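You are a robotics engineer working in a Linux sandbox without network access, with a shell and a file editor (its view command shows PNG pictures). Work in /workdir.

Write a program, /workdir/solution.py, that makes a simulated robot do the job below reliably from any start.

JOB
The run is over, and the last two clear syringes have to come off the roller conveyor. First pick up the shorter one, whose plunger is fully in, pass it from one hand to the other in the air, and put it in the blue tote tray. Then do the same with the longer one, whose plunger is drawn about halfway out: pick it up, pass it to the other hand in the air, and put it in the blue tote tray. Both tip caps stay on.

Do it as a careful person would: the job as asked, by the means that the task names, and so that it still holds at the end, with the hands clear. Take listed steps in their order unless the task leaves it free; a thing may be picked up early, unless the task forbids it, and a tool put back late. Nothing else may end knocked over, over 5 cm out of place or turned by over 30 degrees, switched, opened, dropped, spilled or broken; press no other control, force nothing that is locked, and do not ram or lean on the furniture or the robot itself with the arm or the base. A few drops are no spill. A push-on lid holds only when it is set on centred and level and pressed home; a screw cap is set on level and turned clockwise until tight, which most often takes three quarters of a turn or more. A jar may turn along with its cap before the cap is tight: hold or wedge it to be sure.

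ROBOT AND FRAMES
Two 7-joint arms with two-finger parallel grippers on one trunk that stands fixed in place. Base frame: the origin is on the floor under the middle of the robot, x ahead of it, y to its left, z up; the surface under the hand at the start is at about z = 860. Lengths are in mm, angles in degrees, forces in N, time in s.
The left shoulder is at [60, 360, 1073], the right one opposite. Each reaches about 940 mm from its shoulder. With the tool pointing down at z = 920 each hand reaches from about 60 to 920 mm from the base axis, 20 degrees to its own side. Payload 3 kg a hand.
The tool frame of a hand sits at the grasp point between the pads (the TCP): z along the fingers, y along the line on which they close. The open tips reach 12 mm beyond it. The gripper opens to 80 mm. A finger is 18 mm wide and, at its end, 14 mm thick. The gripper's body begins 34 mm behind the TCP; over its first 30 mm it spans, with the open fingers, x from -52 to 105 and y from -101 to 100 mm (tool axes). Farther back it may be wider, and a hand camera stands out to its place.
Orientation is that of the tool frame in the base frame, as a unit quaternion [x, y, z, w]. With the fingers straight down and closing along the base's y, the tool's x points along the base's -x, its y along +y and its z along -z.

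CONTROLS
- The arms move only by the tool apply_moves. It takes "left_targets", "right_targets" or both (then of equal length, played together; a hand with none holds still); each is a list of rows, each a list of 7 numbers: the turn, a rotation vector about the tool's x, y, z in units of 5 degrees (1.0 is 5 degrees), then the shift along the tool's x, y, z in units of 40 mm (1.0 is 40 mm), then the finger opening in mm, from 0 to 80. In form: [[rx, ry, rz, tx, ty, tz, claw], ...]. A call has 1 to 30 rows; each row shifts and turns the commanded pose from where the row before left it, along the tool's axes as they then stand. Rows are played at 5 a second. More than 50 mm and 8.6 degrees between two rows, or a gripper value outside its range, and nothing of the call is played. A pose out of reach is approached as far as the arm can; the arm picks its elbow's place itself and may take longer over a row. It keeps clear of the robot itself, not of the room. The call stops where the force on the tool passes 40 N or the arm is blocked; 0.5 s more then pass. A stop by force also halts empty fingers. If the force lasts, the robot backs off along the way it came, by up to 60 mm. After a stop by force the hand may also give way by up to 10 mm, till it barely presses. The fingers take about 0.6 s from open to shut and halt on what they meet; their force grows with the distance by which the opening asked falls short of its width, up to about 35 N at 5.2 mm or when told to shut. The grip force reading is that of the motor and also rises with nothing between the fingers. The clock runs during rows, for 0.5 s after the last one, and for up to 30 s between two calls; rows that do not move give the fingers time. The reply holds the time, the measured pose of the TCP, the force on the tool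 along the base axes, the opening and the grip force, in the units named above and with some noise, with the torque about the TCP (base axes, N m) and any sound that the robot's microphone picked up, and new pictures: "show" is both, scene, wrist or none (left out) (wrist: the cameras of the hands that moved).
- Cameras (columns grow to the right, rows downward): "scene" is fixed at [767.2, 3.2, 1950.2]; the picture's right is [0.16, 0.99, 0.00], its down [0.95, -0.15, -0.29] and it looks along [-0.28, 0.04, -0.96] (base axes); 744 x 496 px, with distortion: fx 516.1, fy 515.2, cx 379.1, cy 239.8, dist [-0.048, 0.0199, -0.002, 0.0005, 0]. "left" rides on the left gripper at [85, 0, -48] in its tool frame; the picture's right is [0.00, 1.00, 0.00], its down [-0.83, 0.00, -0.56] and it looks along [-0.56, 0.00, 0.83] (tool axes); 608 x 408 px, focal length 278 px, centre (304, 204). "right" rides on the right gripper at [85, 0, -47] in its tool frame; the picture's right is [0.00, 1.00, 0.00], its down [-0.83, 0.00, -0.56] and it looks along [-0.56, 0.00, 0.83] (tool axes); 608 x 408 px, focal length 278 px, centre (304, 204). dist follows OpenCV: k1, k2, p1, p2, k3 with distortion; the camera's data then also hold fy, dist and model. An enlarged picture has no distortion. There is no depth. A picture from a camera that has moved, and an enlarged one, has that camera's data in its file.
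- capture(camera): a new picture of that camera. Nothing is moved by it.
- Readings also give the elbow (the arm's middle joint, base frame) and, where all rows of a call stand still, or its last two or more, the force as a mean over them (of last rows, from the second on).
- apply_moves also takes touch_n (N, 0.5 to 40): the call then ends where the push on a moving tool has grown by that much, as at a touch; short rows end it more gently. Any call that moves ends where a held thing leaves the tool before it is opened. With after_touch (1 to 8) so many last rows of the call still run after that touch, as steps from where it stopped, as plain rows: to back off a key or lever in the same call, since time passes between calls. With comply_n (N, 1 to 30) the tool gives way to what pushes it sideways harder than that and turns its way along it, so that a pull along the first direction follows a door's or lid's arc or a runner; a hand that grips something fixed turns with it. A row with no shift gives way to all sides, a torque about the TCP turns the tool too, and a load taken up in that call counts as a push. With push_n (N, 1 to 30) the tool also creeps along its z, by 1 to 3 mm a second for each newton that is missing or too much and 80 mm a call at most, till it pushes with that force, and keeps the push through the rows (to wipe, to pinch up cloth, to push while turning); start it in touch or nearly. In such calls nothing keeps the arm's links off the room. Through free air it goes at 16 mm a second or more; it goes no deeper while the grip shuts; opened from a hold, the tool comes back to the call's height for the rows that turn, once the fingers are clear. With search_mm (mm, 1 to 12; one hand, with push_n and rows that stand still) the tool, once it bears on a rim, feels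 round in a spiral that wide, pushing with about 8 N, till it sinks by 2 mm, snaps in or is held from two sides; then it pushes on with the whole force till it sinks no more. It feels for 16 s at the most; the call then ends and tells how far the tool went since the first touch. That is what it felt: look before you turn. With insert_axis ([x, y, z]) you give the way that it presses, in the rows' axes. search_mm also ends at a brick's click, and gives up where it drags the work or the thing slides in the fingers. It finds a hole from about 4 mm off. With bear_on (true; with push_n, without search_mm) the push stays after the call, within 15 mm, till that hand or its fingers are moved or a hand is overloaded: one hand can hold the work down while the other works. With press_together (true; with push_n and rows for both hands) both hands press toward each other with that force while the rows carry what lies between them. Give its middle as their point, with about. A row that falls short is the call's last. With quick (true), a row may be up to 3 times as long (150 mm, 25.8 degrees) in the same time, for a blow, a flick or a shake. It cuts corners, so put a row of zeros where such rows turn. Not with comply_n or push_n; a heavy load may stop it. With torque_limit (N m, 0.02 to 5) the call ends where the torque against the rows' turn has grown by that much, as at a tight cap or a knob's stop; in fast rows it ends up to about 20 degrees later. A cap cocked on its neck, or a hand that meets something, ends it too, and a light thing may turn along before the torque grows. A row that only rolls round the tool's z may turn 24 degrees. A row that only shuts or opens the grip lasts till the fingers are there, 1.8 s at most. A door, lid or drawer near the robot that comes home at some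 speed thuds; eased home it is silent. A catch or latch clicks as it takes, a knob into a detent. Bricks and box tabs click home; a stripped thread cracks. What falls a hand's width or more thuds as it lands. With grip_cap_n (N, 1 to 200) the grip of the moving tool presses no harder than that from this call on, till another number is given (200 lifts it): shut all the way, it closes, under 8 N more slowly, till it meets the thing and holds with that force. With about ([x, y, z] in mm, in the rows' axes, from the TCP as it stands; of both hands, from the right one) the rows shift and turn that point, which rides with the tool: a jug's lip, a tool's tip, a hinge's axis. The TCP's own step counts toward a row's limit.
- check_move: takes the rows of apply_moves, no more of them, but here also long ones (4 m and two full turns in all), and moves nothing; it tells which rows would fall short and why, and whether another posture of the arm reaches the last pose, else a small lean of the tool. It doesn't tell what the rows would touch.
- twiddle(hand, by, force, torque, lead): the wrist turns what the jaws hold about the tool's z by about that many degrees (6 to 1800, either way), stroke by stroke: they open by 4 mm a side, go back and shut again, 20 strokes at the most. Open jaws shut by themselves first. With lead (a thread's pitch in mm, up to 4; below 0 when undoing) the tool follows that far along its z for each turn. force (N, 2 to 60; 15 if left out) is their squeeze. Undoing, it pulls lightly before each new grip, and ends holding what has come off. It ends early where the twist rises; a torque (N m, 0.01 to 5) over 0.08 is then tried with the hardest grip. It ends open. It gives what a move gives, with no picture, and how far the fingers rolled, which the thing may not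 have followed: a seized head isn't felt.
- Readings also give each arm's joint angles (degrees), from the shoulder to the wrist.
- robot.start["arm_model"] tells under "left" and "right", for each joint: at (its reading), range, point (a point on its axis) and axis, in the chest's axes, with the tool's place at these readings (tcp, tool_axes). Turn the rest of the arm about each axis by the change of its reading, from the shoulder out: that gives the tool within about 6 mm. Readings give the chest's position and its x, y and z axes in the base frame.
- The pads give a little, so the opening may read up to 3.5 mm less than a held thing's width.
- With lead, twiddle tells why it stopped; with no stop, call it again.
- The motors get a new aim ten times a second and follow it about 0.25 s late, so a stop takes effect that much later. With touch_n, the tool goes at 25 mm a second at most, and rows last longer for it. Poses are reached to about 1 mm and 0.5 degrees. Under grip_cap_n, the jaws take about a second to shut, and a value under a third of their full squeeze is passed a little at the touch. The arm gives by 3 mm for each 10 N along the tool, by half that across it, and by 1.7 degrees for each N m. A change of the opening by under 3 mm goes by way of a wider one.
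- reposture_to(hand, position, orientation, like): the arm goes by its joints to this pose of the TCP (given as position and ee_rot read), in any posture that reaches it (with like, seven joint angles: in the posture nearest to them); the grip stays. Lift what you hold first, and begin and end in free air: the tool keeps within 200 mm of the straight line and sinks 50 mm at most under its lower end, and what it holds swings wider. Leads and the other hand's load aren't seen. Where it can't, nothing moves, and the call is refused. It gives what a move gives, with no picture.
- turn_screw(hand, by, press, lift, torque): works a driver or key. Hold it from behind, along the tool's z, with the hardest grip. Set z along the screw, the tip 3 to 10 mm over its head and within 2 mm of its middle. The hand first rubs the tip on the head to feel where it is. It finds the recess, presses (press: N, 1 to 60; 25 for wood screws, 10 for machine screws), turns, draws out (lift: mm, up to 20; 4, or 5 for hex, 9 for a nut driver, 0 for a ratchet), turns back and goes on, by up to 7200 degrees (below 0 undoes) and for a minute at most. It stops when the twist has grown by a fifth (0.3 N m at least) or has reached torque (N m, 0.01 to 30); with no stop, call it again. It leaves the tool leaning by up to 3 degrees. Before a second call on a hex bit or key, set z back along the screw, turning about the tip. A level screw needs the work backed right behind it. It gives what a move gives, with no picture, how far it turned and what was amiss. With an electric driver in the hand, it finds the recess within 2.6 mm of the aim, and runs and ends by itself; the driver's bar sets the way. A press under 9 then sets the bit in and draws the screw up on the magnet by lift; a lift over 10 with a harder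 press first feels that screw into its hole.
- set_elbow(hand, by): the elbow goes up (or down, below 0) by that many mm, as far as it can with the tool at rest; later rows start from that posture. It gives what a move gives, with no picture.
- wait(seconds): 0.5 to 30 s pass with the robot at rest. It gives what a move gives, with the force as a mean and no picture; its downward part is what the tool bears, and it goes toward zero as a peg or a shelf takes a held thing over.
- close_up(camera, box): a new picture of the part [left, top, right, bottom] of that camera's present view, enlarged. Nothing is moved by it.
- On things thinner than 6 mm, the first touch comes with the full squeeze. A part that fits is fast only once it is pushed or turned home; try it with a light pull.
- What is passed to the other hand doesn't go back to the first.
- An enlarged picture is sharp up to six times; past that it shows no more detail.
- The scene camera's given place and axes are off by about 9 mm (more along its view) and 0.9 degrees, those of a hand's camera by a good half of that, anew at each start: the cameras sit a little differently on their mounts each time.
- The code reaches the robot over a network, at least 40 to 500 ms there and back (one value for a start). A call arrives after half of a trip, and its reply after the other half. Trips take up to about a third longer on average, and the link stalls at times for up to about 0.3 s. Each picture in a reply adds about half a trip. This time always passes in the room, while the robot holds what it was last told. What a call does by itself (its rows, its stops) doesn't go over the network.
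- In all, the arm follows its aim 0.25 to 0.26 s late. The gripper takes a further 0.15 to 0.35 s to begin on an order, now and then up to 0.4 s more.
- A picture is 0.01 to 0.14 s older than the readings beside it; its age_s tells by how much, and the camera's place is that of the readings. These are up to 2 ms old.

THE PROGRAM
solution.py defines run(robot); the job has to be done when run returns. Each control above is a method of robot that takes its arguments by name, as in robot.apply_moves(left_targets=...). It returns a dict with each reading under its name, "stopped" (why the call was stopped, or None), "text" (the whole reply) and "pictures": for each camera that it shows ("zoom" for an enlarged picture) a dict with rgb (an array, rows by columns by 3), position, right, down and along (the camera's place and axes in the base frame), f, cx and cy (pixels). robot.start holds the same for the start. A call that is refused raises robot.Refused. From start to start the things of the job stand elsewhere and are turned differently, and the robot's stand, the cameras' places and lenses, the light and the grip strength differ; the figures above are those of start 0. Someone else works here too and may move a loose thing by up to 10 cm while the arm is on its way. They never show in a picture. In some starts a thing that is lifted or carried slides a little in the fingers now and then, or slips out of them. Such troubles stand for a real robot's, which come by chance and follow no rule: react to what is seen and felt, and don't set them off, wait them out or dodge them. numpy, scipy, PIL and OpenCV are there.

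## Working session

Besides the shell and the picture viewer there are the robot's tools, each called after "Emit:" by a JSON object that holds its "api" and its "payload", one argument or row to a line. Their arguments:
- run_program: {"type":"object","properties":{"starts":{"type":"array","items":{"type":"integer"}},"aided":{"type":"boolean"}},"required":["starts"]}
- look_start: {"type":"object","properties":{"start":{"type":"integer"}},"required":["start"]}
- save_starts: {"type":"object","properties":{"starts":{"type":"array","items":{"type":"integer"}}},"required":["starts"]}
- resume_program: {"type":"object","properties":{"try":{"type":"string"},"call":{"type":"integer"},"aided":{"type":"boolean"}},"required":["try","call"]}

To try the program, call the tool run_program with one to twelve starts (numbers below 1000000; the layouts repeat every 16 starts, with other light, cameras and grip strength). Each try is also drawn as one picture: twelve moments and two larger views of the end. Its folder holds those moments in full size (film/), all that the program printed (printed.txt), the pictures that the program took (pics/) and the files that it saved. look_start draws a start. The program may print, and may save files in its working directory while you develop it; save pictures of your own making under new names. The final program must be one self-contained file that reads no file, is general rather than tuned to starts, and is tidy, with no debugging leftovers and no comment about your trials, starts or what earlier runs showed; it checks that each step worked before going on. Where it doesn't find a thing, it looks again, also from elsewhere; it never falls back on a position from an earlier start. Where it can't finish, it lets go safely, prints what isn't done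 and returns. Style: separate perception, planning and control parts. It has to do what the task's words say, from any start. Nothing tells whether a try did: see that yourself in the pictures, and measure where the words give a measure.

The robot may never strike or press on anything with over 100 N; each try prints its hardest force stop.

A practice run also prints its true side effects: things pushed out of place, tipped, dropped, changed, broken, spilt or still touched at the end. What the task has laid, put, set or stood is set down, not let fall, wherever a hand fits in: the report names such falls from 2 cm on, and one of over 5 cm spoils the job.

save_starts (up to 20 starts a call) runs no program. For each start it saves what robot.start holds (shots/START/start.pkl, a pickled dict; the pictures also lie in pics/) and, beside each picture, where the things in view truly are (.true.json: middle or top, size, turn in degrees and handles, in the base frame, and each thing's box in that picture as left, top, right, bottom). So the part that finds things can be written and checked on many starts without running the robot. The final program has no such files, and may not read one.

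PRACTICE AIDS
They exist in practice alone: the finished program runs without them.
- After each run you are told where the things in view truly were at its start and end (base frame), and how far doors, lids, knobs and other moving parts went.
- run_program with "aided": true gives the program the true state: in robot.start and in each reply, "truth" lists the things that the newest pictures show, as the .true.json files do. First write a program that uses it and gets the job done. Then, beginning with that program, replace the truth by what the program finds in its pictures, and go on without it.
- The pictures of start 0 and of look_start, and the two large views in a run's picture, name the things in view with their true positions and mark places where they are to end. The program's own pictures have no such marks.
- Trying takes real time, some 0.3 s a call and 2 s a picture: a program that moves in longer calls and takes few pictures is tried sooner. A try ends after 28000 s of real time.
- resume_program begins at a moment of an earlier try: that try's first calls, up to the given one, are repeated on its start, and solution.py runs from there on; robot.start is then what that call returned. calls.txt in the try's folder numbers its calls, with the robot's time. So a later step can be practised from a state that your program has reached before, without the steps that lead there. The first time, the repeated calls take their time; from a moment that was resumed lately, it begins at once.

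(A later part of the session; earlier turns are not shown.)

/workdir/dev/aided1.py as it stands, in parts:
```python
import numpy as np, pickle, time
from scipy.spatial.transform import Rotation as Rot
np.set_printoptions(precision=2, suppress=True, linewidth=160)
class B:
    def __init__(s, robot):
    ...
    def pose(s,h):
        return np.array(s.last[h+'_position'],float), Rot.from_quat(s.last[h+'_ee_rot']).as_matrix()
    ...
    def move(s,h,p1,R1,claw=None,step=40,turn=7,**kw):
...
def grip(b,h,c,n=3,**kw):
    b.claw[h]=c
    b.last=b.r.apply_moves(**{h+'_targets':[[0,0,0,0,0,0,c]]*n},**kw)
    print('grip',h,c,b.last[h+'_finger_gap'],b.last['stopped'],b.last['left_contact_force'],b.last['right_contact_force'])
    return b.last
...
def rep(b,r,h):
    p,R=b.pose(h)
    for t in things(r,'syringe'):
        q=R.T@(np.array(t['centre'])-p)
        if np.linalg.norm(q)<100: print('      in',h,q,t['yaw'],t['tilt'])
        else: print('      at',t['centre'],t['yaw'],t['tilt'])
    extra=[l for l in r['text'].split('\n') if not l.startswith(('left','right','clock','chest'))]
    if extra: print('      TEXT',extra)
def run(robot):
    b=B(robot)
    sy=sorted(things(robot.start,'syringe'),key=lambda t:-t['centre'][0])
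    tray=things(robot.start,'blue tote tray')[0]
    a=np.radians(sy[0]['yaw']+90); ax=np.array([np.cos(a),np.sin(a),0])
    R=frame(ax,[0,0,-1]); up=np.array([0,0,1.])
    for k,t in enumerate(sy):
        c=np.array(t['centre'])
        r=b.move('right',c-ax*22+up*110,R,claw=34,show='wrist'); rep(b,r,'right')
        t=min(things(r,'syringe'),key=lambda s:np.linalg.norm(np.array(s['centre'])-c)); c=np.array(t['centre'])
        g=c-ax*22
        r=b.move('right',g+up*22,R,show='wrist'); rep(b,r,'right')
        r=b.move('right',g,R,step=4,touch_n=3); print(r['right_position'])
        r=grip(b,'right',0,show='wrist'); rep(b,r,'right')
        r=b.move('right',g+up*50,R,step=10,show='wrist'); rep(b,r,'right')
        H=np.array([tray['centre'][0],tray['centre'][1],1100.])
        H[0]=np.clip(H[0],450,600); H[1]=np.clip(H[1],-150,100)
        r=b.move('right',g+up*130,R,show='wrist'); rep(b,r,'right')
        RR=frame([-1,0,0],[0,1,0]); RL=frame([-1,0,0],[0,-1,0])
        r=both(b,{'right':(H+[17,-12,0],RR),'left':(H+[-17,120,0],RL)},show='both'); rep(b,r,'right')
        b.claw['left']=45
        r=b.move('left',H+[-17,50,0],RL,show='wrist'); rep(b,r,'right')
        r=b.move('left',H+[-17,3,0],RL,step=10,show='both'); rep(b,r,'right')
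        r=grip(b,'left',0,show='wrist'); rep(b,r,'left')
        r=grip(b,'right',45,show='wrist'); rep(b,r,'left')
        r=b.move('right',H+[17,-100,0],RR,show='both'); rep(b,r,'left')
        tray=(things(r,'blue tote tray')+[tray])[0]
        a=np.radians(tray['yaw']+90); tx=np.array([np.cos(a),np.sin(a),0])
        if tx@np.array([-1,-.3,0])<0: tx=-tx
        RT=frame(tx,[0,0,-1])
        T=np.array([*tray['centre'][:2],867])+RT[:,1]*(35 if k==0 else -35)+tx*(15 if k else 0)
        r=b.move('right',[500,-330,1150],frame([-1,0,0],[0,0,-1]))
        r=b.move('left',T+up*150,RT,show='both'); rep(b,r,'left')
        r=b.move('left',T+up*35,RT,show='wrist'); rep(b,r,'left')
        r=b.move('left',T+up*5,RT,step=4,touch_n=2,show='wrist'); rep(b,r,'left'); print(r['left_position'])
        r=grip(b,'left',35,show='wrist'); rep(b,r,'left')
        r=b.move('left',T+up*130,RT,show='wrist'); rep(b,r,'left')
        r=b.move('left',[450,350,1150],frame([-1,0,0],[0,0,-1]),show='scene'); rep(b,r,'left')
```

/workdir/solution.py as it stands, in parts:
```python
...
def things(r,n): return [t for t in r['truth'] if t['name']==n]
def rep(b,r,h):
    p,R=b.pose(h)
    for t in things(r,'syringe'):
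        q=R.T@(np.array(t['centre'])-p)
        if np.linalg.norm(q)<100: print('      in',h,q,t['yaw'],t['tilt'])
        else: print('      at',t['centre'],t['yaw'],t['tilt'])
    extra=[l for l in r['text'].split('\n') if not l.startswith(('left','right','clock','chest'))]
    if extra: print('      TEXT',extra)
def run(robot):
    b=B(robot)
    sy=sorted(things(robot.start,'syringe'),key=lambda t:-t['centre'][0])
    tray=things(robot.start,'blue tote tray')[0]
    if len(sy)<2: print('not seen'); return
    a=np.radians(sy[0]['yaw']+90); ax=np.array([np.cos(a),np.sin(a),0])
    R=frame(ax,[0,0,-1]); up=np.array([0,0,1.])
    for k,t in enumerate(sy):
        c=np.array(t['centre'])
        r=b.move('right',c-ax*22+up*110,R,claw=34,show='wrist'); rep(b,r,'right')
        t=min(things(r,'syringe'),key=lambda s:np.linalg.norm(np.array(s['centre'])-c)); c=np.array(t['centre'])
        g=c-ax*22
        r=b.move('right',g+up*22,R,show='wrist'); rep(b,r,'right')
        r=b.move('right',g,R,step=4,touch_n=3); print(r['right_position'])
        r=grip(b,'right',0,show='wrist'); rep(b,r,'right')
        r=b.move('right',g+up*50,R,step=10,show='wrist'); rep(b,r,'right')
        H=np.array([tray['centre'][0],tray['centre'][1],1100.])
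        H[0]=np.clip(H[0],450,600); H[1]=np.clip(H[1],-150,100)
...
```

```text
truly, at the end (base frame, mm): syringe middle [565.0, 92.0, 875.0], turned -140.0 degrees; blue tote tray middle [529.0, 78.0, 883.0], turned 39.0 degrees; syringe middle [501.0, 62.0, 875.0], turned 39.0 degrees; roller chain middle [535.0, -399.0, 879.0], slid to -0.0 (shut -4.0, open 36.0); kitchen scale middle [640.0, 385.0, 869.0], turned 135.0 degrees; conveyor emergency stop middle [716.0, 232.0, 951.0], slid to 0.0 (shut 0.0, open 8.0); tip cap middle [523.0, 143.0, 872.0], turned -140.0 degrees; batch card middle [576.0, 174.0, 860.0], turned 139.0 degrees; tip cap middle [459.0, 113.0, 872.0], turned 39.0 degrees; line main switch middle [781.0, 297.0, 932.0], turned to 90.0 degrees (shut 0.0, open 90.0); syringe plunger middle [578.0, 76.0, 876.0], slid to -0.0 (shut 0.0, open 66.0); speed dial middle [773.0, 193.0, 933.0], turned to 50.0 degrees (shut 0.0, open 100.0); syringe plunger middle [537.0, 19.0, 878.0], slid to 35.0 (shut 0.0, open 66.0)
truly, parts that move: conveyor emergency stop slides from 0 (shut) to 8 (open) mm: 0 at the start, 0 to 0 on the way, 0 at the end; kitchen scale tare button slides from 0 (shut) to 2 (open) mm: -0 at the start, -0 to -0 on the way, -0 at the end; line main switch turns from 0 (shut) to 90 (open) degrees: 90 at the start, 90 to 90 on the way, 90 at the end; speed dial turns from 0 (shut) to 100 (open) degrees: 50 at the start, 50 to 50 on the way, 50 at the end; counter zero button slides from 0 (shut) to 4 (open) mm: -0 at the start, -0 to -0 on the way, -0 at the end; syringe plunger slides from 0 (shut) to 66 (open) mm: -0 at the start, -0 to 35 on the way, 35 at the end; jog button slides from 0 (shut) to 4 (open) mm: -0 at the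 start, -0 to -0 on the way, -0 at the end; roller chain slides from -4 (shut) to 36 (open) mm: -0 at the start, -0 to -0 on the way, -0 at the end
5.0] -140.0 92
      in right [22.84 -0.47 11.63] -85.0 90
left err [-0.6  0.4  0.6] [ 0.16 -0.08  0.08] None [33.2, -1.1, -22.7, 138.2, 97.7, 82.7, -47.8] gap 45.2 0.0 [-0.6, 0.4, -0.3] t 67.6
      at [565.0, 92.0, 875.0] -140.0 92
      in right [22.73 -0.47 11.93] -85.0 90
grip left 0 16.9 None [0.8, 0.4, 0.6] [0.6, -0.3, 5.3]
      at [565.0, 92.0, 875.0] -140.0 92
      in left [-9.39  0.01  2.73] -89.0 90
grip right 45 45.0 None [-0.3, 0.3, -0.1] [0.0, -0.5, 0.6]
      at [565.0, 92.0, 875.0] -140.0 92
      in left [-9.69 -0.28  3.34] -88.0 90
right err [-0.4  1.8  0.1] [ 0.16 -0.08 -0.08] None [2.8, 6.3, 15.1, 129.0, 101.6, 76.2, -46.8] gap 45.0 0.1 [-0.8, -0.2, 0.4] t 74.2
      at [565.0, 92.0, 875.0] -140.0 92
      in left [-9.79 -0.28  3.14] -88.0 90
right err [-0.1 -2.2  2.2] [-0.34  0.    0.  ] None [-16.4, -22.5, 17.2, 129.0, 7.2, 72.7, -2.5] gap 45.0 0.1 [-0.3, -0.2, 0.9] t 77.8
left err [ 0.04  0.37 -0.3 ] [0.05 0.1  0.18] None [40.3, -0.8, -6.2, 127.9, -0.1, 53.0, -17.1] gap 16.9 19.9 [1.8, 0.3, 0.2] t 81.7
      at [565.0, 92.0, 875.0] -140.0 92
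      in left [-8.97 -0.02  2.68] 39.0 90
left err [-1.46  0.87  0.  ] [ 0.1  -0.05  0.18] None [43.8, 10.6, -9.5, 133.1, 3.1, 36.6, -19.3] gap 16.9 19.8 [0.4, 0.8, 0.4] t 83.3
      in left [-28.12  72.51  26.89] -140.0 92
      in left [-9.66  0.06  3.01] 39.0 90
left err [ 0.54 -0.83  7.7 ] [ 0.15  0.05 -0.33] stopped in row 8 (left hand): the force on the tool changed by as much as was asked; the commanded pose now lies on the row's line, as far along as the tool got [43.4, 13.7, -9.0, 132.9, 4.0, 33.9, -19.4] gap 16.9 19.9 [0.4, 0.9, 0.1] t 85.8
      in left [-26.21  71.75   4.48] -140.0 92
      in left [-9.9  -0.22  2.69] 39.0 91
      TEXT ["stopped in row 8 (left hand): the force on the tool changed by as much as was asked; the commanded pose now lies on the row's line, as far along as the tool got"]
[492.9, 66.8, 879.7]
grip left 35 35.3 None [-1.0, 0.9, 1.0] [0.2, -0.5, -0.1]
      in left [-26.21  71.75   4.68] -140.0 92
      in left [-8.85  3.24  4.88] 39.0 92
left err [ 1.24 -0.63 -0.9 ] [-0.31  0.15  0.18] None [43.1, 1.1, -9.0, 129.0, -0.2, 50.0, -17.0] gap 35.3 0.1 [0.2, -0.5, -0.3] t 89.5
      at [565.0, 92.0, 875.0] -140.0 92
      at [501.0, 62.0, 875.0] 39.0 92
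left err [-1.7  0.3 -1.6] [ 0.34  0.23 -0.11] None [22.6, -32.4, -17.7, 137.2, -9.3, 74.3, 10.2] gap 35.3 0.1 [-0.3, -0.2, 0.8] t 93.0
      at [565.0, 92.0, 875.0] -140.0 92
      at [501.0, 62.0, 875.0] 39.0 92

start 8: the program ran to its end; ended at 51 s after 26 calls; force stops 0; side effects: none; picture: runs/006_start8/film.png
truly, at the start (base frame, mm): syringe middle [664.0, -351.0, 890.0], turned 45.0 degrees; blue tote tray middle [501.0, -19.0, 883.0], turned -49.0 degrees; syringe middle [553.0, -465.0, 890.0], turned -135.0 degrees; conveyor emergency stop middle [716.0, 161.0, 951.0], slid to 0.0 (shut 0.0, open 8.0); tip cap middle [617.0, -305.0, 891.0], turned 45.0 degrees; speed dial middle [773.0, 122.0, 933.0], turned to 50.0 degrees (shut 0.0, open 100.0); line main switch middle [781.0, 226.0, 932.0], turned to 90.0 degrees (shut 0.0, open 90.0); batch card middle [596.0, 83.0, 860.0], turned 139.0 degrees; kitchen scale middle [640.0, 315.0, 869.0], turned 135.0 degrees; tip cap middle [506.0, -418.0, 890.0], turned -135.0 degrees; counter zero button middle [822.0, 194.0, 929.0], slid to -0.0 (shut 0.0, open 4.0); syringe plunger middle [679.0, -366.0, 890.0], slid to -0.0 (shut 0.0, open 66.0); jog button middle [851.0, 164.0, 929.0], slid to -0.0 (shut 0.0, open 4.0); roller chain middle [535.0, -470.0, 879.0], slid to -0.0 (shut -4.0, open 36.0); kitchen scale tare button middle [662.0, 414.0, 879.0], slid to -0.0 (shut 0.0, open 2.0); conveyor stop button middle [881.0, 134.0, 929.0], slid to -0.0 (shut 0.0, open 4.0)
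truly, at the end (base frame, mm): syringe middle [486.0, 14.0, 875.0], turned -47.0 degrees; blue tote tray middle [501.0, -19.0, 883.0], turned -49.0 degrees; syringe middle [467.0, 172.0, 873.0], turned -31.0 degrees; syringe plunger middle [502.0, 28.0, 876.0], slid to 0.0 (shut 0.0, open 66.0); tip cap middle [431.0, 116.0, 871.0], turned -31.0 degrees; tip cap middle [436.0, -29.0, 872.0], turned -47.0 degrees; syringe plunger middle [497.0, 219.0, 874.0], slid to 35.0 (shut 0.0, open 66.0); batch card middle [596.0, 83.0, 860.0], turned 139.0 degrees; conveyor emergency stop middle [716.0, 161.0, 951.0], slid to 0.0 (shut 0.0, open 8.0); speed dial middle [773.0, 122.0, 933.0], turned to 50.0 degrees (shut 0.0, open 100.0); kitchen scale middle [640.0, 315.0, 869.0], turned 135.0 degrees; line main switch middle [781.0, 226.0, 932.0], turned to 90.0 degrees (shut 0.0, open 90.0); counter zero button middle [822.0, 194.0, 929.0], slid to -0.0 (shut 0.0, open 4.0); jog button middle [851.0, 164.0, 929.0], slid to -0.0 (shut 0.0, open 4.0); kitchen scale tare button middle [662.0, 414.0, 879.0], slid to -0.0 (shut 0.0, open 2.0); conveyor stop button middle [881.0, 134.0, 929.0], slid to -0.0 (shut 0.0, open 4.0)
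truly, parts that move: conveyor emergency stop slides from 0 (shut) to 8 (open) mm: 0 at the start, 0 to 0 on the way, 0 at the end; speed dial turns from 0 (shut) to 100 (open) degrees: 50 at the start, 50 to 50 on the way, 50 at the end; line main switch turns from 0 (shut) to 90 (open) degrees: 90 at the start, 90 to 90 on the way, 90 at the end; counter zero button slides from 0 (shut) to 4 (open) mm: -0 at the start, -0 to -0 on the way, -0 at the end; syringe plunger slides from 0 (shut) to 66 (open) mm: -0 at the start, -0 to 35 on the way, 35 at the end; jog button slides from 0 (shut) to 4 (open) mm: -0 at the start, -0 to -0 on the way, -0 at the end; roller chain slides from -4 (shut) to 36 (open) mm: -0 at the start, -0 to -0 on the way, -0 at the end; kitchen scale tare button slides from 0 (shut) to 2 (open) mm: -0 at the start, -0 to -0 on the way, -0 at the end
, 890.0] -135.0 90
left err [-0.14  0.19  1.7 ] [0.07 0.15 0.29] None [24.7, 4.7, 15.6, 124.2, -1.3, 51.2, 81.8] gap 34.8 0.0 [0.1, -0.2, -0.2] t 35.1
      at [486.0, 14.0, 875.0] -47.0 93
      at [553.0, -465.0, 890.0] -135.0 90
left err [-1.9  0.3 -1.2] [ 0.23  0.   -0.11] None [12.9, -31.4, -9.7, 137.5, -5.0, 73.5, 6.1] gap 34.8 0.1 [-0.8, -0.9, 0.4] t 37.8
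      at [486.0, 14.0, 875.0] -47.0 93
      at [553.0, -465.0, 890.0] -135.0 90
right err [ 0.74 -0.14  0.  ] [ 0.11 -0.04  0.03] None [-25.9, 0.9, 12.6, 128.7, -0.4, 50.5, 31.9] gap 34.4 0.1 [-0.1, 0.6, 0.8] t 39.8
      at [486.0, 14.0, 875.0] -47.0 93
      at [553.0, -465.0, 890.0] -135.0 90
right err [-0.96 -0.04  1.6 ] [-0.26 -0.02 -0.23] None [-25.2, 9.4, 11.8, 132.7, -2.9, 38.0, 33.4] gap 34.4 0.0 [0.3, -0.5, 0.7] t 41.0
      at [486.0, 14.0, 875.0] -47.0 93
      in right [21.36  0.69 23.6 ] -135.0 90
right err [-0.26  0.36 11.7 ] [-0.11  0.04 -0.23] stopped in row 5 (right hand): the force on the tool changed by as much as was asked; the commanded pose now lies on the row's line, as far along as the tool got [-25.0, 10.8, 11.5, 132.9, -3.4, 36.4, 33.9] gap 34.4 0.1 [-0.3, -0.1, 0.5] t 42.6
[568.3, -480.2, 901.7]
grip right 0 16.9 None [-0.6, 0.1, -0.3] [0.2, -0.4, 1.1]
      at [486.0, 14.0, 875.0] -47.0 93
      in right [22.36  0.57 11.88] -135.0 90
right err [ 0.14 -0.34 -0.6 ] [ 0.34  0.23 -0.23] None [-24.9, 6.6, 11.6, 131.6, -2.2, 42.2, 33.1] gap 16.9 23.1 [-0.3, 0.7, -0.2] t 45.9
      at [486.0, 14.0, 875.0] -47.0 93
      in right [22.3   0.3  11.49] -134.0 90
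right err [ 0.34 -0.04 -1.1 ] [ 0.21 -0.09 -0.23] None [-24.6, -0.8, 11.3, 127.6, 0.0, 53.3, 31.5] gap 16.9 23.4 [-0.2, 0.3, -0.2] t 47.1
      at [486.0, 14.0, 875.0] -47.0 93
      in right [22.29 -0.08 11.87] -134.0 90
right err [1.6 2.7 2.1] [-0.16 -0.41 -0.08] stopped in row 15 (right hand): the held thing left the tool; the commanded pose is now the measured one [2.1, 1.8, 15.4, 134.4, 102.9, 77.4, -47.8] gap 0.0 elbow [146.7, -335.9, 1386.0] t 51.1
left err [-0.9  0.1  0.7] [-0.16  0.16  0.  ] stopped in row 15 (right hand): the held thing left the tool; the commanded pose is now the measured one [43.9, -7.2, -34.9, 143.7, 93.9, 80.8, -48.4] gap 34.8 elbow [112.1, 375.7, 1393.9] t 51.1
      at [486.0, 14.0, 875.0] -47.0 93
      at [475.0, 166.0, 873.0] 144.0 91
      TEXT ['heard: thud, thud', 'stopped in row 15 (right hand): the held thing left the tool; the commanded pose is now the measured one']
LOST right 1
```

```bash
cd /workdir; for s in 1 2 3 4 5 6 7 8; do echo "== $s"; grep -E "in right|grip right 0" runs/006_start$s/printed.txt | sed 's/  */ /g; s/in right//; s/None.*//' | tr '\n' '|' | cut -c1-900; echo; done; grep -h "stopped\|err \[ *-\?[0-9][0-9]" runs/006_start[46]/printed.txt | grep -v "as was asked" | cut -c1-330
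```

```text
== 1
  [19.91 0.97 20.79] 45.0 90|grip right 0 16.7 |  [20.41 -0.2 10.62] 45.0 90|  [20.76 0.25 11.15] 45.0 90|  [20.56 -0.5 10.74] 45.0 90|  [20.42 0.2 10.87] -90.0 90|  [20.52 0.34 11.17] -90.0 90|  [20.51 0.3 10.27] -90.0 90|  [23.48 0.3 24.89] -135.0 90|grip right 0 16.6 |  [22.69 0.74 12.02] -135.0 90|  [22.49 -0.35 11.89] -135.0 90|  [22.32 -0.09 11.75] -135.0 90|  [22.93 0.03 12.03] -89.0 90|  [22.94 0.03 11.33] -89.0 90|  [23.04 0.03 11.43] -89.0 90|

== 2
  [21.92 0.97 21.72] 45.0 90|grip right 0 16.6 |  [22.74 -0.19 10.82] 45.0 90|  [22.61 0.03 10.93] 44.0 90|  [22.95 0.23 10.96] 44.0 90|  [22.98 0.11 11.13] -89.0 90|  [23.08 0.01 11.33] -89.0 90|  [23.08 0.11 11.23] -89.0 90|  [22.9 -1.15 21.97] -135.0 90|grip right 0 16.8 |  [22.62 -0.32 10.97] -135.0 90|  [22.14 0.01 11.69] -135.0 90|  [22.66 -0.02 10.98] -135.0 89|  [22.88 -0.2 13.13] -91.0 90|  [22.8 -0.23 13. ] -91.0 90|  [22.9 -0.23 13.1 ] -91.0 90|

== 3
  [23.38 0.66 19.05] 45.0 90|grip right 0 16.8 |  [21.94 -0.45 11.95] 45.0 90|  [22.61 0.34 11.92] 45.0 89|  [22.01 -0.49 11.99] 44.0 89|  [21.87 0.27 11.96] -89.0 90|  [21.77 0.1 10.96] -89.0 90|  [21.87 0.1 11.26] -89.0 90|  [20.59 -1.88 20.79] -135.0 90|grip right 0 17.0 |  [23.61 0.04 11.11] -135.0 90|  [23.47 0.24 11.51] -135.0 90|  [23.75 -0.36 11.33] -135.0 90|  [23.82 -0.37 11.87] -88.0 90|  [23.82 -0.47 11.77] -88.0 90|  [23.72 -0.47 11.67] -88.0 90|

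== 4
  [23.59 3.11 20.54] 45.0 90|grip right 0 16.5 |  [21.11 -0.07 10.92] 45.0 90|  [21.54 -0.33 11.36] 45.0 89|  [21.11 0.67 11.66] 44.0 90|  [21.37 -0.39 11.88] -91.0 90|  [21.66 -0.19 10.98] -91.0 90|  [21.66 -0.09 10.98] -91.0 90|  [23.33 0.88 23.1 ] -135.0 90|grip right 0 16.8 |  [20.51 0.13 11.8 ] -135.0 90|  [20.08 -0.01 11.7 ] -135.0 90|  [20.13 -0.07 11.74] -135.0 90|  [20.08 0.36 11.03] -91.0 90|  [20.15 -0.33 11.09] -91.0 90|  [20.45 -0.23 11.29] -91.0 90|

== 5
  [22.97 2.42 21.52] 45.0 90|grip right 0 16.9 |  [21.98 -0.38 11.12] 45.0 90|  [21.85 -0.28 10.81] 45.0 90|  [21.66 -0.33 10.95] 45.0 90|  [22.08 0.01 11.64] -91.0 90|  [21.78 -0.17 11.75] -91.0 90|  [22.08 -0.17 10.84] -91.0 90|  [23.94 -1.16 19.65] -135.0 90|grip right 0 16.9 |  [23.21 -0.16 11.26] -135.0 90|  [23.29 -0.09 11.56] -135.0 90|  [23.07 -0.59 11.06] -135.0 90|  [22.95 -0.17 11.7 ] -90.0 90|  [23.03 -0.3 11.63] -91.0 90|  [22.94 0.6 11.53] -91.0 90|

== 6
  [22.14 -0.04 20.76] 0.0 90|grip right 0 16.5 |  [23.5 -0.3 12.1] 0.0 90|  [23.68 -0.52 11.93] 0.0 90|  [23.62 0.02 11.37] 0.0 90|  [23.36 0.03 11.37] -91.0 90|  [23.59 -0.37 11.73] -91.0 90|  [23.69 -0.47 11.83] -91.0 90|  [20.39 0.53 22.01] -180.0 90|grip right 0 16.6 |  [21.77 -0.43 11.88] -180.0 90|  [21.48 -0.08 11.23] -180.0 90|  [21.25 -0.35 11.39] -180.0 90|  [21.43 0.55 11.52] -84.0 91|  [21.37 0.58 11.26] -85.0 91|  [21.23 0.48 11.22] -85.0 91|

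== 7
  [21.97 0.02 21.32] 45.0 90|grip right 0 16.9 |  [21.64 -0.29 11.8 ] 45.0 90|  [21.78 0.13 11.8 ] 45.0 90|  [21.85 0.34 11.2 ] 45.0 90|  [22. 0.29 11.4 ] -90.0 90|  [22. 0.39 11.5 ] -90.0 90|  [21.9 0.39 11.4 ] -90.0 90|  [22.14 -1.07 22.19] -135.0 90|grip right 0 17.3 |  [22.41 -0.39 11.17] -135.0 90|  [22.31 0.31 11.66] -135.0 90|  [22.53 -0.19 11.88] -135.0 89|  [22.84 -0.47 11.33] -85.0 90|  [22.84 -0.47 11.63] -85.0 90|  [22.73 -0.47 11.93] -85.0 90|

== 8
  [21.08 0.63 22.12] 45.0 90|grip right 0 16.7 |  [22.33 0.35 11.8 ] 45.0 90|  [22.26 0.59 11.26] 45.0 89|  [22.35 -0.13 11.43] 45.0 90|  [21.47 0.07 11.76] -90.0 90|  [21.88 0.39 10.93] -90.0 90|  [21.98 0.39 11.23] -90.0 90|  [21.36 0.69 23.6 ] -135.0 90|grip right 0 16.9 |  [22.36 0.57 11.88] -135.0 90|  [22.3 0.3 11.49] -134.0 90|  [22.29 -0.08 11.87] -134.0 90|

right err [-1.26  1.06 11.8 ] [0.   0.   0.03] stopped in row 4 (right hand): the force on the tool passed its limit at 40 N (the readings are from after the stop); the commanded pose is now the measured one [-14.1, 14.3, 5.4, 127.4, -2.1, 38.3, 37.7] gap 34.0 0.1 [0.4, 0.2, -0.4] t 54.7
right err [ 1.7  0.5 11.8] [ 0.08 -0.24 -0.  ] stopped in row 5 (right hand): the force on the tool passed its limit at 40 N (the readings are from after the stop); the commanded pose is now the measured one [-40.8, -18.6, -36.4, 164.9, -21.4, 31.8, 32.6] gap 33.5 0.0 [0.0, -0.5, 0.4] t 43.4
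```

```bash
cd /workdir; python3 - <<'EOF'
s=open('dev/aided1.py').read()
s=s.replace("show='both'","show='wrist'")
s=s.replace("import numpy as np, pickle, time","import numpy as np, pickle, time\n_log=open('log.txt','w',buffering=1)\n_p=print\ndef print(*a): _p(*a,file=_log)")
s=s.replace("""        r=b.move('right',g+up*22,R,show='wrist'); rep(b,r,'right')
        r=b.move('right',g,R,step=4,touch_n=3); print(r['right_position'])
        r=grip(b,'right',0,show='wrist'); rep(b,r,'right')
""","""        r=b.move('right',g+up*22,R,show='wrist'); rep(b,r,'right')
        r=b.move('right',g,R,step=1.5,touch_n=2); print(r['right_position'])
        p0=b.pose('right')[0]
        r=grip(b,'right',0,show='wrist',grip_cap_n=4); rep(b,r,'right'); print(r['right_grasp_force'])
        side=R[:,1]
        r=b.move('right',p0+up*13,R,step=4,show='wrist'); rep(b,r,'right')
        r=b.move('right',p0+up*13+side*15.9,R,step=6,show='wrist'); rep(b,r,'right')
        for dz in (9,6,3,1,0):
            r=b.move('right',p0+up*dz+side*15.9,R,step=1.5,show='wrist'); rep(b,r,'right')
        r=grip(b,'right',0,show='wrist',grip_cap_n=200); rep(b,r,'right'); print(r['right_grasp_force'])
        g=g+side*15.9
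""")
s=s.replace("        b.claw['left']=45\n","        if r['right_finger_gap']<5: _p('LOST right',k); return\n        b.claw['left']=45\n")
s=s.replace("[17,-12,0]","[17,-3,0]").replace("step=4,touch_n=2,","step=1.5,touch_n=2,").replace("T+up*35","T+up*25")
open('dev/aided2.py','w').write(s)
EOF
cp dev/aided2.py solution.py
```

```text
(no output)
```

Emit:
{"api": "run_program", "payload": {
  "starts": [0,8],
  "aided": true
}}

```text
start 0: the program ran to its end; ended at 101 s after 54 calls; force stops 0; side effects: none; picture: runs/007_start0/film.png
truly, at the start (base frame, mm): syringe middle [735.0, -281.0, 890.0], turned 45.0 degrees; blue tote tray middle [479.0, 257.0, 883.0], turned 58.0 degrees; syringe middle [623.0, -394.0, 890.0], turned -135.0 degrees; batch card middle [658.0, 162.0, 860.0], turned 139.0 degrees; tip cap middle [688.0, -234.0, 891.0], turned 45.0 degrees; conveyor emergency stop middle [786.0, 232.0, 951.0], slid to 0.0 (shut 0.0, open 8.0); speed dial middle [844.0, 193.0, 933.0], turned to 50.0 degrees (shut 0.0, open 100.0); syringe plunger middle [750.0, -296.0, 890.0], slid to -0.0 (shut 0.0, open 66.0); tip cap middle [577.0, -347.0, 890.0], turned -135.0 degrees
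truly, at the end (base frame, mm): syringe middle [506.0, 282.0, 875.0], turned -120.0 degrees; blue tote tray middle [479.0, 257.0, 883.0], turned 58.0 degrees; syringe middle [460.0, 229.0, 875.0], turned 57.0 degrees; tip cap middle [450.0, 316.0, 872.0], turned -120.0 degrees; tip cap middle [404.0, 263.0, 872.0], turned 57.0 degrees; syringe plunger middle [524.0, 271.0, 876.0], slid to 0.0 (shut 0.0, open 66.0); roller chain middle [606.0, -399.0, 879.0], slid to -0.0 (shut -4.0, open 36.0); syringe plunger middle [508.0, 199.0, 878.0], slid to 35.0 (shut 0.0, open 66.0); kitchen scale middle [711.0, 385.0, 869.0], turned 135.0 degrees; batch card middle [658.0, 162.0, 860.0], turned 139.0 degrees; conveyor emergency stop middle [786.0, 232.0, 951.0], slid to 0.0 (shut 0.0, open 8.0); kitchen scale tare button middle [733.0, 485.0, 879.0], slid to -0.0 (shut 0.0, open 2.0)
truly, parts that move: conveyor emergency stop slides from 0 (shut) to 8 (open) mm: 0 at the start, 0 to 0 on the way, 0 at the end; speed dial turns from 0 (shut) to 100 (open) degrees: 50 at the start, 50 to 50 on the way, 50 at the end; syringe plunger slides from 0 (shut) to 66 (open) mm: -0 at the start, -0 to 35 on the way, 35 at the end; roller chain slides from -4 (shut) to 36 (open) mm: -0 at the start, -0 to -0 on the way, -0 at the end; syringe box lid turns from 0 (shut) to 125 (open) degrees: 110.2 at the start, 110.2 to 110.2 on the way, 110.2 at the end; line main switch turns from 0 (shut) to 90 (open) degrees: 90 at the start, 90 to 90 on the way, 90 at the end; kitchen scale tare button slides from 0 (shut) to 2 (open) mm: -0 at the start, -0 to -0 on the way, -0 at the end; counter zero button slides from 0 (shut) to 4 (open) mm: -0 at the start, -0 to -0 on the way, -0 at the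 end

start 8: the program ran to its end; ended at 100 s after 54 calls; force stops 0; side effects: none; picture: runs/007_start8/film.png
truly, at the start (base frame, mm): syringe middle [664.0, -351.0, 890.0], turned 45.0 degrees; blue tote tray middle [501.0, -19.0, 883.0], turned -49.0 degrees; syringe middle [553.0, -465.0, 890.0], turned -135.0 degrees; conveyor emergency stop middle [716.0, 161.0, 951.0], slid to 0.0 (shut 0.0, open 8.0); tip cap middle [617.0, -305.0, 891.0], turned 45.0 degrees; speed dial middle [773.0, 122.0, 933.0], turned to 50.0 degrees (shut 0.0, open 100.0); line main switch middle [781.0, 226.0, 932.0], turned to 90.0 degrees (shut 0.0, open 90.0); batch card middle [596.0, 83.0, 860.0], turned 139.0 degrees; kitchen scale middle [640.0, 315.0, 869.0], turned 135.0 degrees; tip cap middle [506.0, -418.0, 890.0], turned -135.0 degrees; counter zero button middle [822.0, 194.0, 929.0], slid to -0.0 (shut 0.0, open 4.0); syringe plunger middle [679.0, -366.0, 890.0], slid to -0.0 (shut 0.0, open 66.0); jog button middle [851.0, 164.0, 929.0], slid to -0.0 (shut 0.0, open 4.0); roller chain middle [535.0, -470.0, 879.0], slid to -0.0 (shut -4.0, open 36.0); kitchen scale tare button middle [662.0, 414.0, 879.0], slid to -0.0 (shut 0.0, open 2.0); conveyor stop button middle [881.0, 134.0, 929.0], slid to -0.0 (shut 0.0, open 4.0)
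truly, at the end (base frame, mm): syringe middle [490.0, 15.0, 875.0], turned -47.0 degrees; blue tote tray middle [502.0, -19.0, 883.0], turned -49.0 degrees; syringe middle [522.0, -45.0, 875.0], turned 131.0 degrees; roller chain middle [535.0, -470.0, 879.0], slid to -0.0 (shut -4.0, open 36.0); kitchen scale middle [640.0, 315.0, 869.0], turned 135.0 degrees; tip cap middle [473.0, -89.0, 872.0], turned 131.0 degrees; conveyor emergency stop middle [716.0, 161.0, 951.0], slid to 0.0 (shut 0.0, open 8.0); tip cap middle [440.0, -28.0, 872.0], turned -47.0 degrees; batch card middle [596.0, 83.0, 860.0], turned 139.0 degrees; syringe plunger middle [506.0, 29.0, 876.0], slid to 0.0 (shut 0.0, open 66.0); syringe plunger middle [564.0, -8.0, 878.0], slid to 35.0 (shut 0.0, open 66.0)
truly, parts that move: conveyor emergency stop slides from 0 (shut) to 8 (open) mm: 0 at the start, 0 to 0 on the way, 0 at the end; speed dial turns from 0 (shut) to 100 (open) degrees: 50 at the start, 50 to 50 on the way, 50 at the end; line main switch turns from 0 (shut) to 90 (open) degrees: 90 at the start, 90 to 90 on the way, 90 at the end; counter zero button slides from 0 (shut) to 4 (open) mm: -0 at the start, -0 to -0 on the way, -0 at the end; syringe plunger slides from 0 (shut) to 66 (open) mm: -0 at the start, -0 to 35 on the way, 35 at the end; jog button slides from 0 (shut) to 4 (open) mm: -0 at the start, -0 to -0 on the way, -0 at the end; roller chain slides from -4 (shut) to 36 (open) mm: -0 at the start, -0 to -0 on the way, -0 at the end; kitchen scale tare button slides from 0 (shut) to 2 (open) mm: -0 at the start, -0 to -0 on the way, -0 at the end
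```

```bash
cd /workdir; cat > dev/short.py <<'EOF'
import sys,re
for f in sys.argv[1:]:
    print('==',f)
    out=[]
    for l in open(f):
        l=l.strip()
        if l.startswith('at ') : continue
        m=re.match(r'(\w+) err (\[.*?\]) (\[.*?\]) (.*?) \[.*?\] gap (\S+) (\S+) (\[.*?\]) t (\S+)',l)
        if m: out.append(f"\n{m[8]} {m[1][0]} e{m[2]} {m[4][:20]} gap {m[5]} {m[6]} F{m[7]}")
        elif l.startswith('in '): out.append(' '+l)
        else: out.append('\n'+l[:100])
    print(re.sub(' +',' ',''.join(out)))
EOF
python3 dev/short.py runs/007_start0/log.txt | sed -n '1,22p;32,54p'; python3 dev/short.py runs/007_start8/log.txt | sed -n '36,54p'
```

```text
== runs/007_start0/log.txt

2.7 r e[0.04 0.56 0.4 ] None gap 34.3 0.1 F[0.0, 1.2, 0.6]
4.0 r e[-0.16 -1.04 -0.3 ] None gap 34.3 0.0 F[-0.1, 0.8, 0.2] in right [22.68 0.96 21.64] 45.0 90
6.5 r e[ 0.04 0.26 11.7 ] stopped in row 10 (r gap 34.3 0.3 F[0.3, 0.9, 0.0]
[750.6, -296.3, 901.7]
grip right 0 17.6 None [0.6, -0.1, -0.4] [-0.1, -0.4, -0.2] in right [23.18 -0.46 10.92] 45.0 90
3.8
11.8 r e[ 0. -0.3 -0.4] None gap 17.6 4.2 F[-0.4, -0.7, 0.2] in right [23.47 -0.03 10.32] 45.0 90
13.1 r e[-0.34 0.66 -0.3 ] None gap 17.6 4.4 F[-0.8, 0.5, 0.6] in right [23.24 -0.07 10.44] 45.0 90
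14.4 r e[0.16 0.56 0.6 ] None gap 17.6 4.0 F[-0.7, -0.6, 0.1] in right [23.03 0.4 11.2 ] 45.0 90
15.7 r e[ 0.36 -0.84 1.3 ] None gap 17.6 3.9 F[-0.4, 0.1, 3.4] in right [23.4 0.46 11.02] 45.0 90
16.9 r e[ 0.36 -0.64 1.7 ] None gap 17.7 4.4 F[-0.4, -0.9, 5.4] in right [23.27 0.32 8.38] 45.0 90
18.3 r e[ 0.46 0.06 -0.2 ] None gap 17.5 4.5 F[-0.5, -1.9, 4.6] in right [22.84 -0.24 4.47] 45.0 90
19.2 r e[-0.14 0.36 -0.1 ] None gap 17.5 4.6 F[2.0, -0.4, 4.8] in right [22.21 0.19 3.55] 45.0 90
grip right 0 16.7 None [0.6, 0.1, 0.1] [0.3, 0.5, 4.6] in right [22.14 0.26 3.45] 45.0 90
35.5
22.0 r e[-1.1 -0.59 -2.4 ] None gap 16.7 34.2 F[-0.4, -0.6, -0.2] in right [22.32 0.09 2.8 ] 44.0 89
23.3 r e[-0.4 0.61 -1.6 ] None gap 16.7 35.2 F[0.6, -0.2, -1.7] in right [22. 0.17 3.33] 45.0 90
27.1 r e[-0.5 0.7 1.2] None gap 16.7 elbow F[169.0, -305.5, 1377.6]
27.1 l e[0.4 0.7 0.3] None gap 80.1 elbow F[88.8, 391.0, 1394.6] in right [22.5 -0.23 3.33] -90.0 90
28.2 l e[-1.2 -1. 0.9] None gap 45.1 0.0 F[0.3, 0.6, 0.3] in right [22.2 -0.23 2.83] -90.0 90
[497.7, 287.5, 880.7]
grip left 35 34.7 None [-0.7, -0.7, 0.6] [-0.2, -0.3, 0.0] in left [-9.93 -0.27 5.74] -120.0 93
49.0 l e[ 0.85 0.12 -0.8 ] None gap 34.7 0.1 F[-0.1, 0.3, 0.4]
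50.8 l e[0.1 0.7 1.1] None gap 34.7 0.0 F[0.7, 0.2, 0.0]
53.0 r e[-1.26 -0.64 -0.3 ] None gap 33.7 0.2 F[0.4, -0.1, -0.3]
54.3 r e[0.54 0.16 0. ] None gap 33.7 0.0 F[0.6, 0.6, -0.1] in right [22.41 -0.28 21.87] -135.0 90
56.8 r e[ 0.84 0.16 11.9 ] stopped in row 9 (ri gap 33.7 0.0 F[-0.1, -0.2, -1.3]
[639.4, -409.4, 901.9]
grip right 0 17.7 None [0.3, 0.1, 0.9] [0.8, -0.5, 0.0] in right [22.77 -0.4 11.89] -135.0 90
4.4
61.6 r e[-0.4 0.6 -0.1] None gap 17.7 4.1 F[-0.7, 0.4, 0.2] in right [22.56 -0.21 11.67] -135.0 90
62.9 r e[ 0.96 -0.14 0. ] None gap 17.7 4.3 F[-0.8, -0.6, -0.8] in right [22.56 0.53 11.9 ] -135.0 90
64.2 r e[-0.04 0.36 1. ] None gap 17.6 4.1 F[-0.4, 0.7, 4.2] in right [22.14 0.03 14. ] -135.0 90
65.5 r e[-0.24 -0.14 1.1 ] None gap 18.0 4.3 F[1.5, 1.2, 6.0] in right [23.14 -0.05 10.96] -135.0 90
66.8 r e[ 0.36 -0.34 0.9 ] None gap 18.0 4.1 F[-0.6, 1.3, 5.4] in right [22.99 0.4 7.78] -135.0 90
67.9 r e[-0.04 -0.34 -0.6 ] None gap 17.6 4.3 F[0.3, -0.7, 4.6] in right [23.41 -0.03 4.28] -135.0 90
68.8 r e[-0.44 -0.04 -0.1 ] None gap 17.7 4.2 F[0.6, -0.5, 5.3] in right [22.91 0.04 3.78] -135.0 90
grip right 0 16.7 None [0.7, 0.0, 0.1] [0.1, -0.4, 3.1] in right [22.19 -0.03 3.65] -135.0 90
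35.0
71.6 r e[ 0.4 -0.29 -0.7 ] None gap 16.7 35.3 F[-0.5, -0.1, -0.7] in right [22.49 -0.38 3.31] -135.0 90
73.1 r e[ 0.4 0.61 -1.9 ] None gap 16.7 35.2 F[0.0, -0.7, -0.9] in right [22.55 -0.31 3.17] -135.0 90
76.9 r e[2.9 2. 1.8] None gap 16.7 elbow F[172.5, -310.4, 1375.3]
76.9 l e[ 0.5 0.6 -0.3] None gap 34.7 elbow F[85.6, 397.7, 1394.6] in right [22.91 0.23 2.9 ] -89.0 90
52.2 r e[ 2.44 -0.74 -1.8 ] None gap 34.0 0.2 F[-0.4, -0.3, -0.2]
53.5 r e[-3.66 1.36 1.7 ] None gap 34.0 0.2 F[-0.2, 0.7, 0.9] in right [18.43 1.68 23.72] -135.0 90
56.2 r e[-0.76 -0.04 11.7 ] stopped in row 10 (r gap 33.8 0.0 F[0.1, -0.2, -0.2]
[567.8, -480.6, 901.7]
grip right 0 17.7 None [0.1, 0.7, 0.0] [0.7, 1.7, 1.7] in right [22.05 -0.46 11.12] -135.0 90
3.8
60.8 r e[ 0.1 -1.1 -0.6] None gap 17.7 4.0 F[-0.1, -0.3, -0.2] in right [22.32 -0.14 11.14] -135.0 90
62.0 r e[-0.14 0.46 0.8 ] None gap 17.7 3.8 F[-0.4, -0.3, 0.3] in right [22.46 -0. 11.54] -135.0 90
63.4 r e[-0.14 0.86 -0.3 ] None gap 17.7 4.1 F[0.4, 0.2, 0.2] in right [22.28 -0.08 11.24] -135.0 90
64.5 r e[-1.14 -1.24 1.7 ] None gap 17.7 4.1 F[0.1, 1.0, 3.3] in right [22.28 -0.27 11.39] -135.0 90
65.9 r e[ 0.86 -0.74 -0.2 ] None gap 17.8 4.1 F[-1.5, 0.2, 3.7] in right [22.63 0.09 6.5 ] -135.0 90
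66.9 r e[ 0.76 -0.04 0.8 ] None gap 17.9 4.2 F[-1.1, -0.6, 5.1] in right [22.78 0.37 5.46] -135.0 90
68.0 r e[-0.14 1.06 0.7 ] None gap 17.8 3.9 F[-0.4, -1.9, 6.7] in right [22.07 -0.48 4.36] -135.0 90
grip right 0 17.0 None [0.0, 0.6, 0.4] [-0.1, -0.5, 4.2] in right [22.35 0.01 3.75] -135.0 90
21.0
70.6 r e[-0.1 -0.69 -2.7 ] None gap 17.0 21.6 F[0.0, -0.3, 0.5] in right [21.69 -0.46 3.42] -135.0 89
71.9 r e[-2.1 0.31 0.7 ] None gap 17.0 21.3 F[0.3, 0.2, -0.9] in right [22.42 0.17 3.69] -135.0 90
75.5 r e[ 2.3 0.3 -2.2] None gap 17.0 elbow F[152.1, -334.5, 1379.5]
75.5 l e[-0.8 -0.6 1.1] None gap 35.2 elbow F[112.3, 374.8, 1395.9] in right [22.28 0.17 3.79] -90.0 90
```

```bash
cd /workdir; python3 - <<'EOF'
s=open('dev/aided2.py').read()
a=s.index("        r=b.move('right',p0+up*13,R,step=4");b=s.index("        r=grip(b,'right',0,show='wrist',grip_cap_n=200)")
s=s[:a]+"""        sd=15.9/40
        rows=[[0,0,0,0,0,-.1,0]]*3+[[0,0,0,0,sd/3,0,0]]*3+[[0,0,0,0,0,.05,0]]*6+[[0]*7]
        r=b.last=robot.apply_moves(right_targets=rows,show='wrist'); print('seat',r['stopped'],r['right_finger_gap'],r['right_contact_force'],r['right_position']); rep(b,r,'right')
"""+s[b:]
s=s.replace("    for t in things(r,'syringe'):\n        q=","    for t in things(r,'blue tote tray'):\n        if np.linalg.norm(np.array(t['centre'])-b.tray)>3: print('TRAY MOVED',t['centre'],t['yaw']); b.tray=np.array(t['centre'])\n    for t in things(r,'syringe'):\n        q=")
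s=s.replace("    a=np.radians(sy[0]","    b.tray=np.array(tray['centre'])\n    a=np.radians(sy[0]")
s=s.replace("c=np.array(t['centre'])\n        g=c-ax*22","c1=np.array(t['centre'])\n        if np.linalg.norm(c1-c)>3: print('SYRINGE MOVED',c,t)\n        c=c1;g=c-ax*22")
s=s.replace("        r=b.move('left',T+up*25","        if r['left_finger_gap']<5: _p('LOST left',k); return\n        r=b.move('left',T+up*25")
open('dev/aided3.py','w').write(s)
EOF
cp dev/aided3.py solution.py
```

```text
(no output)
```

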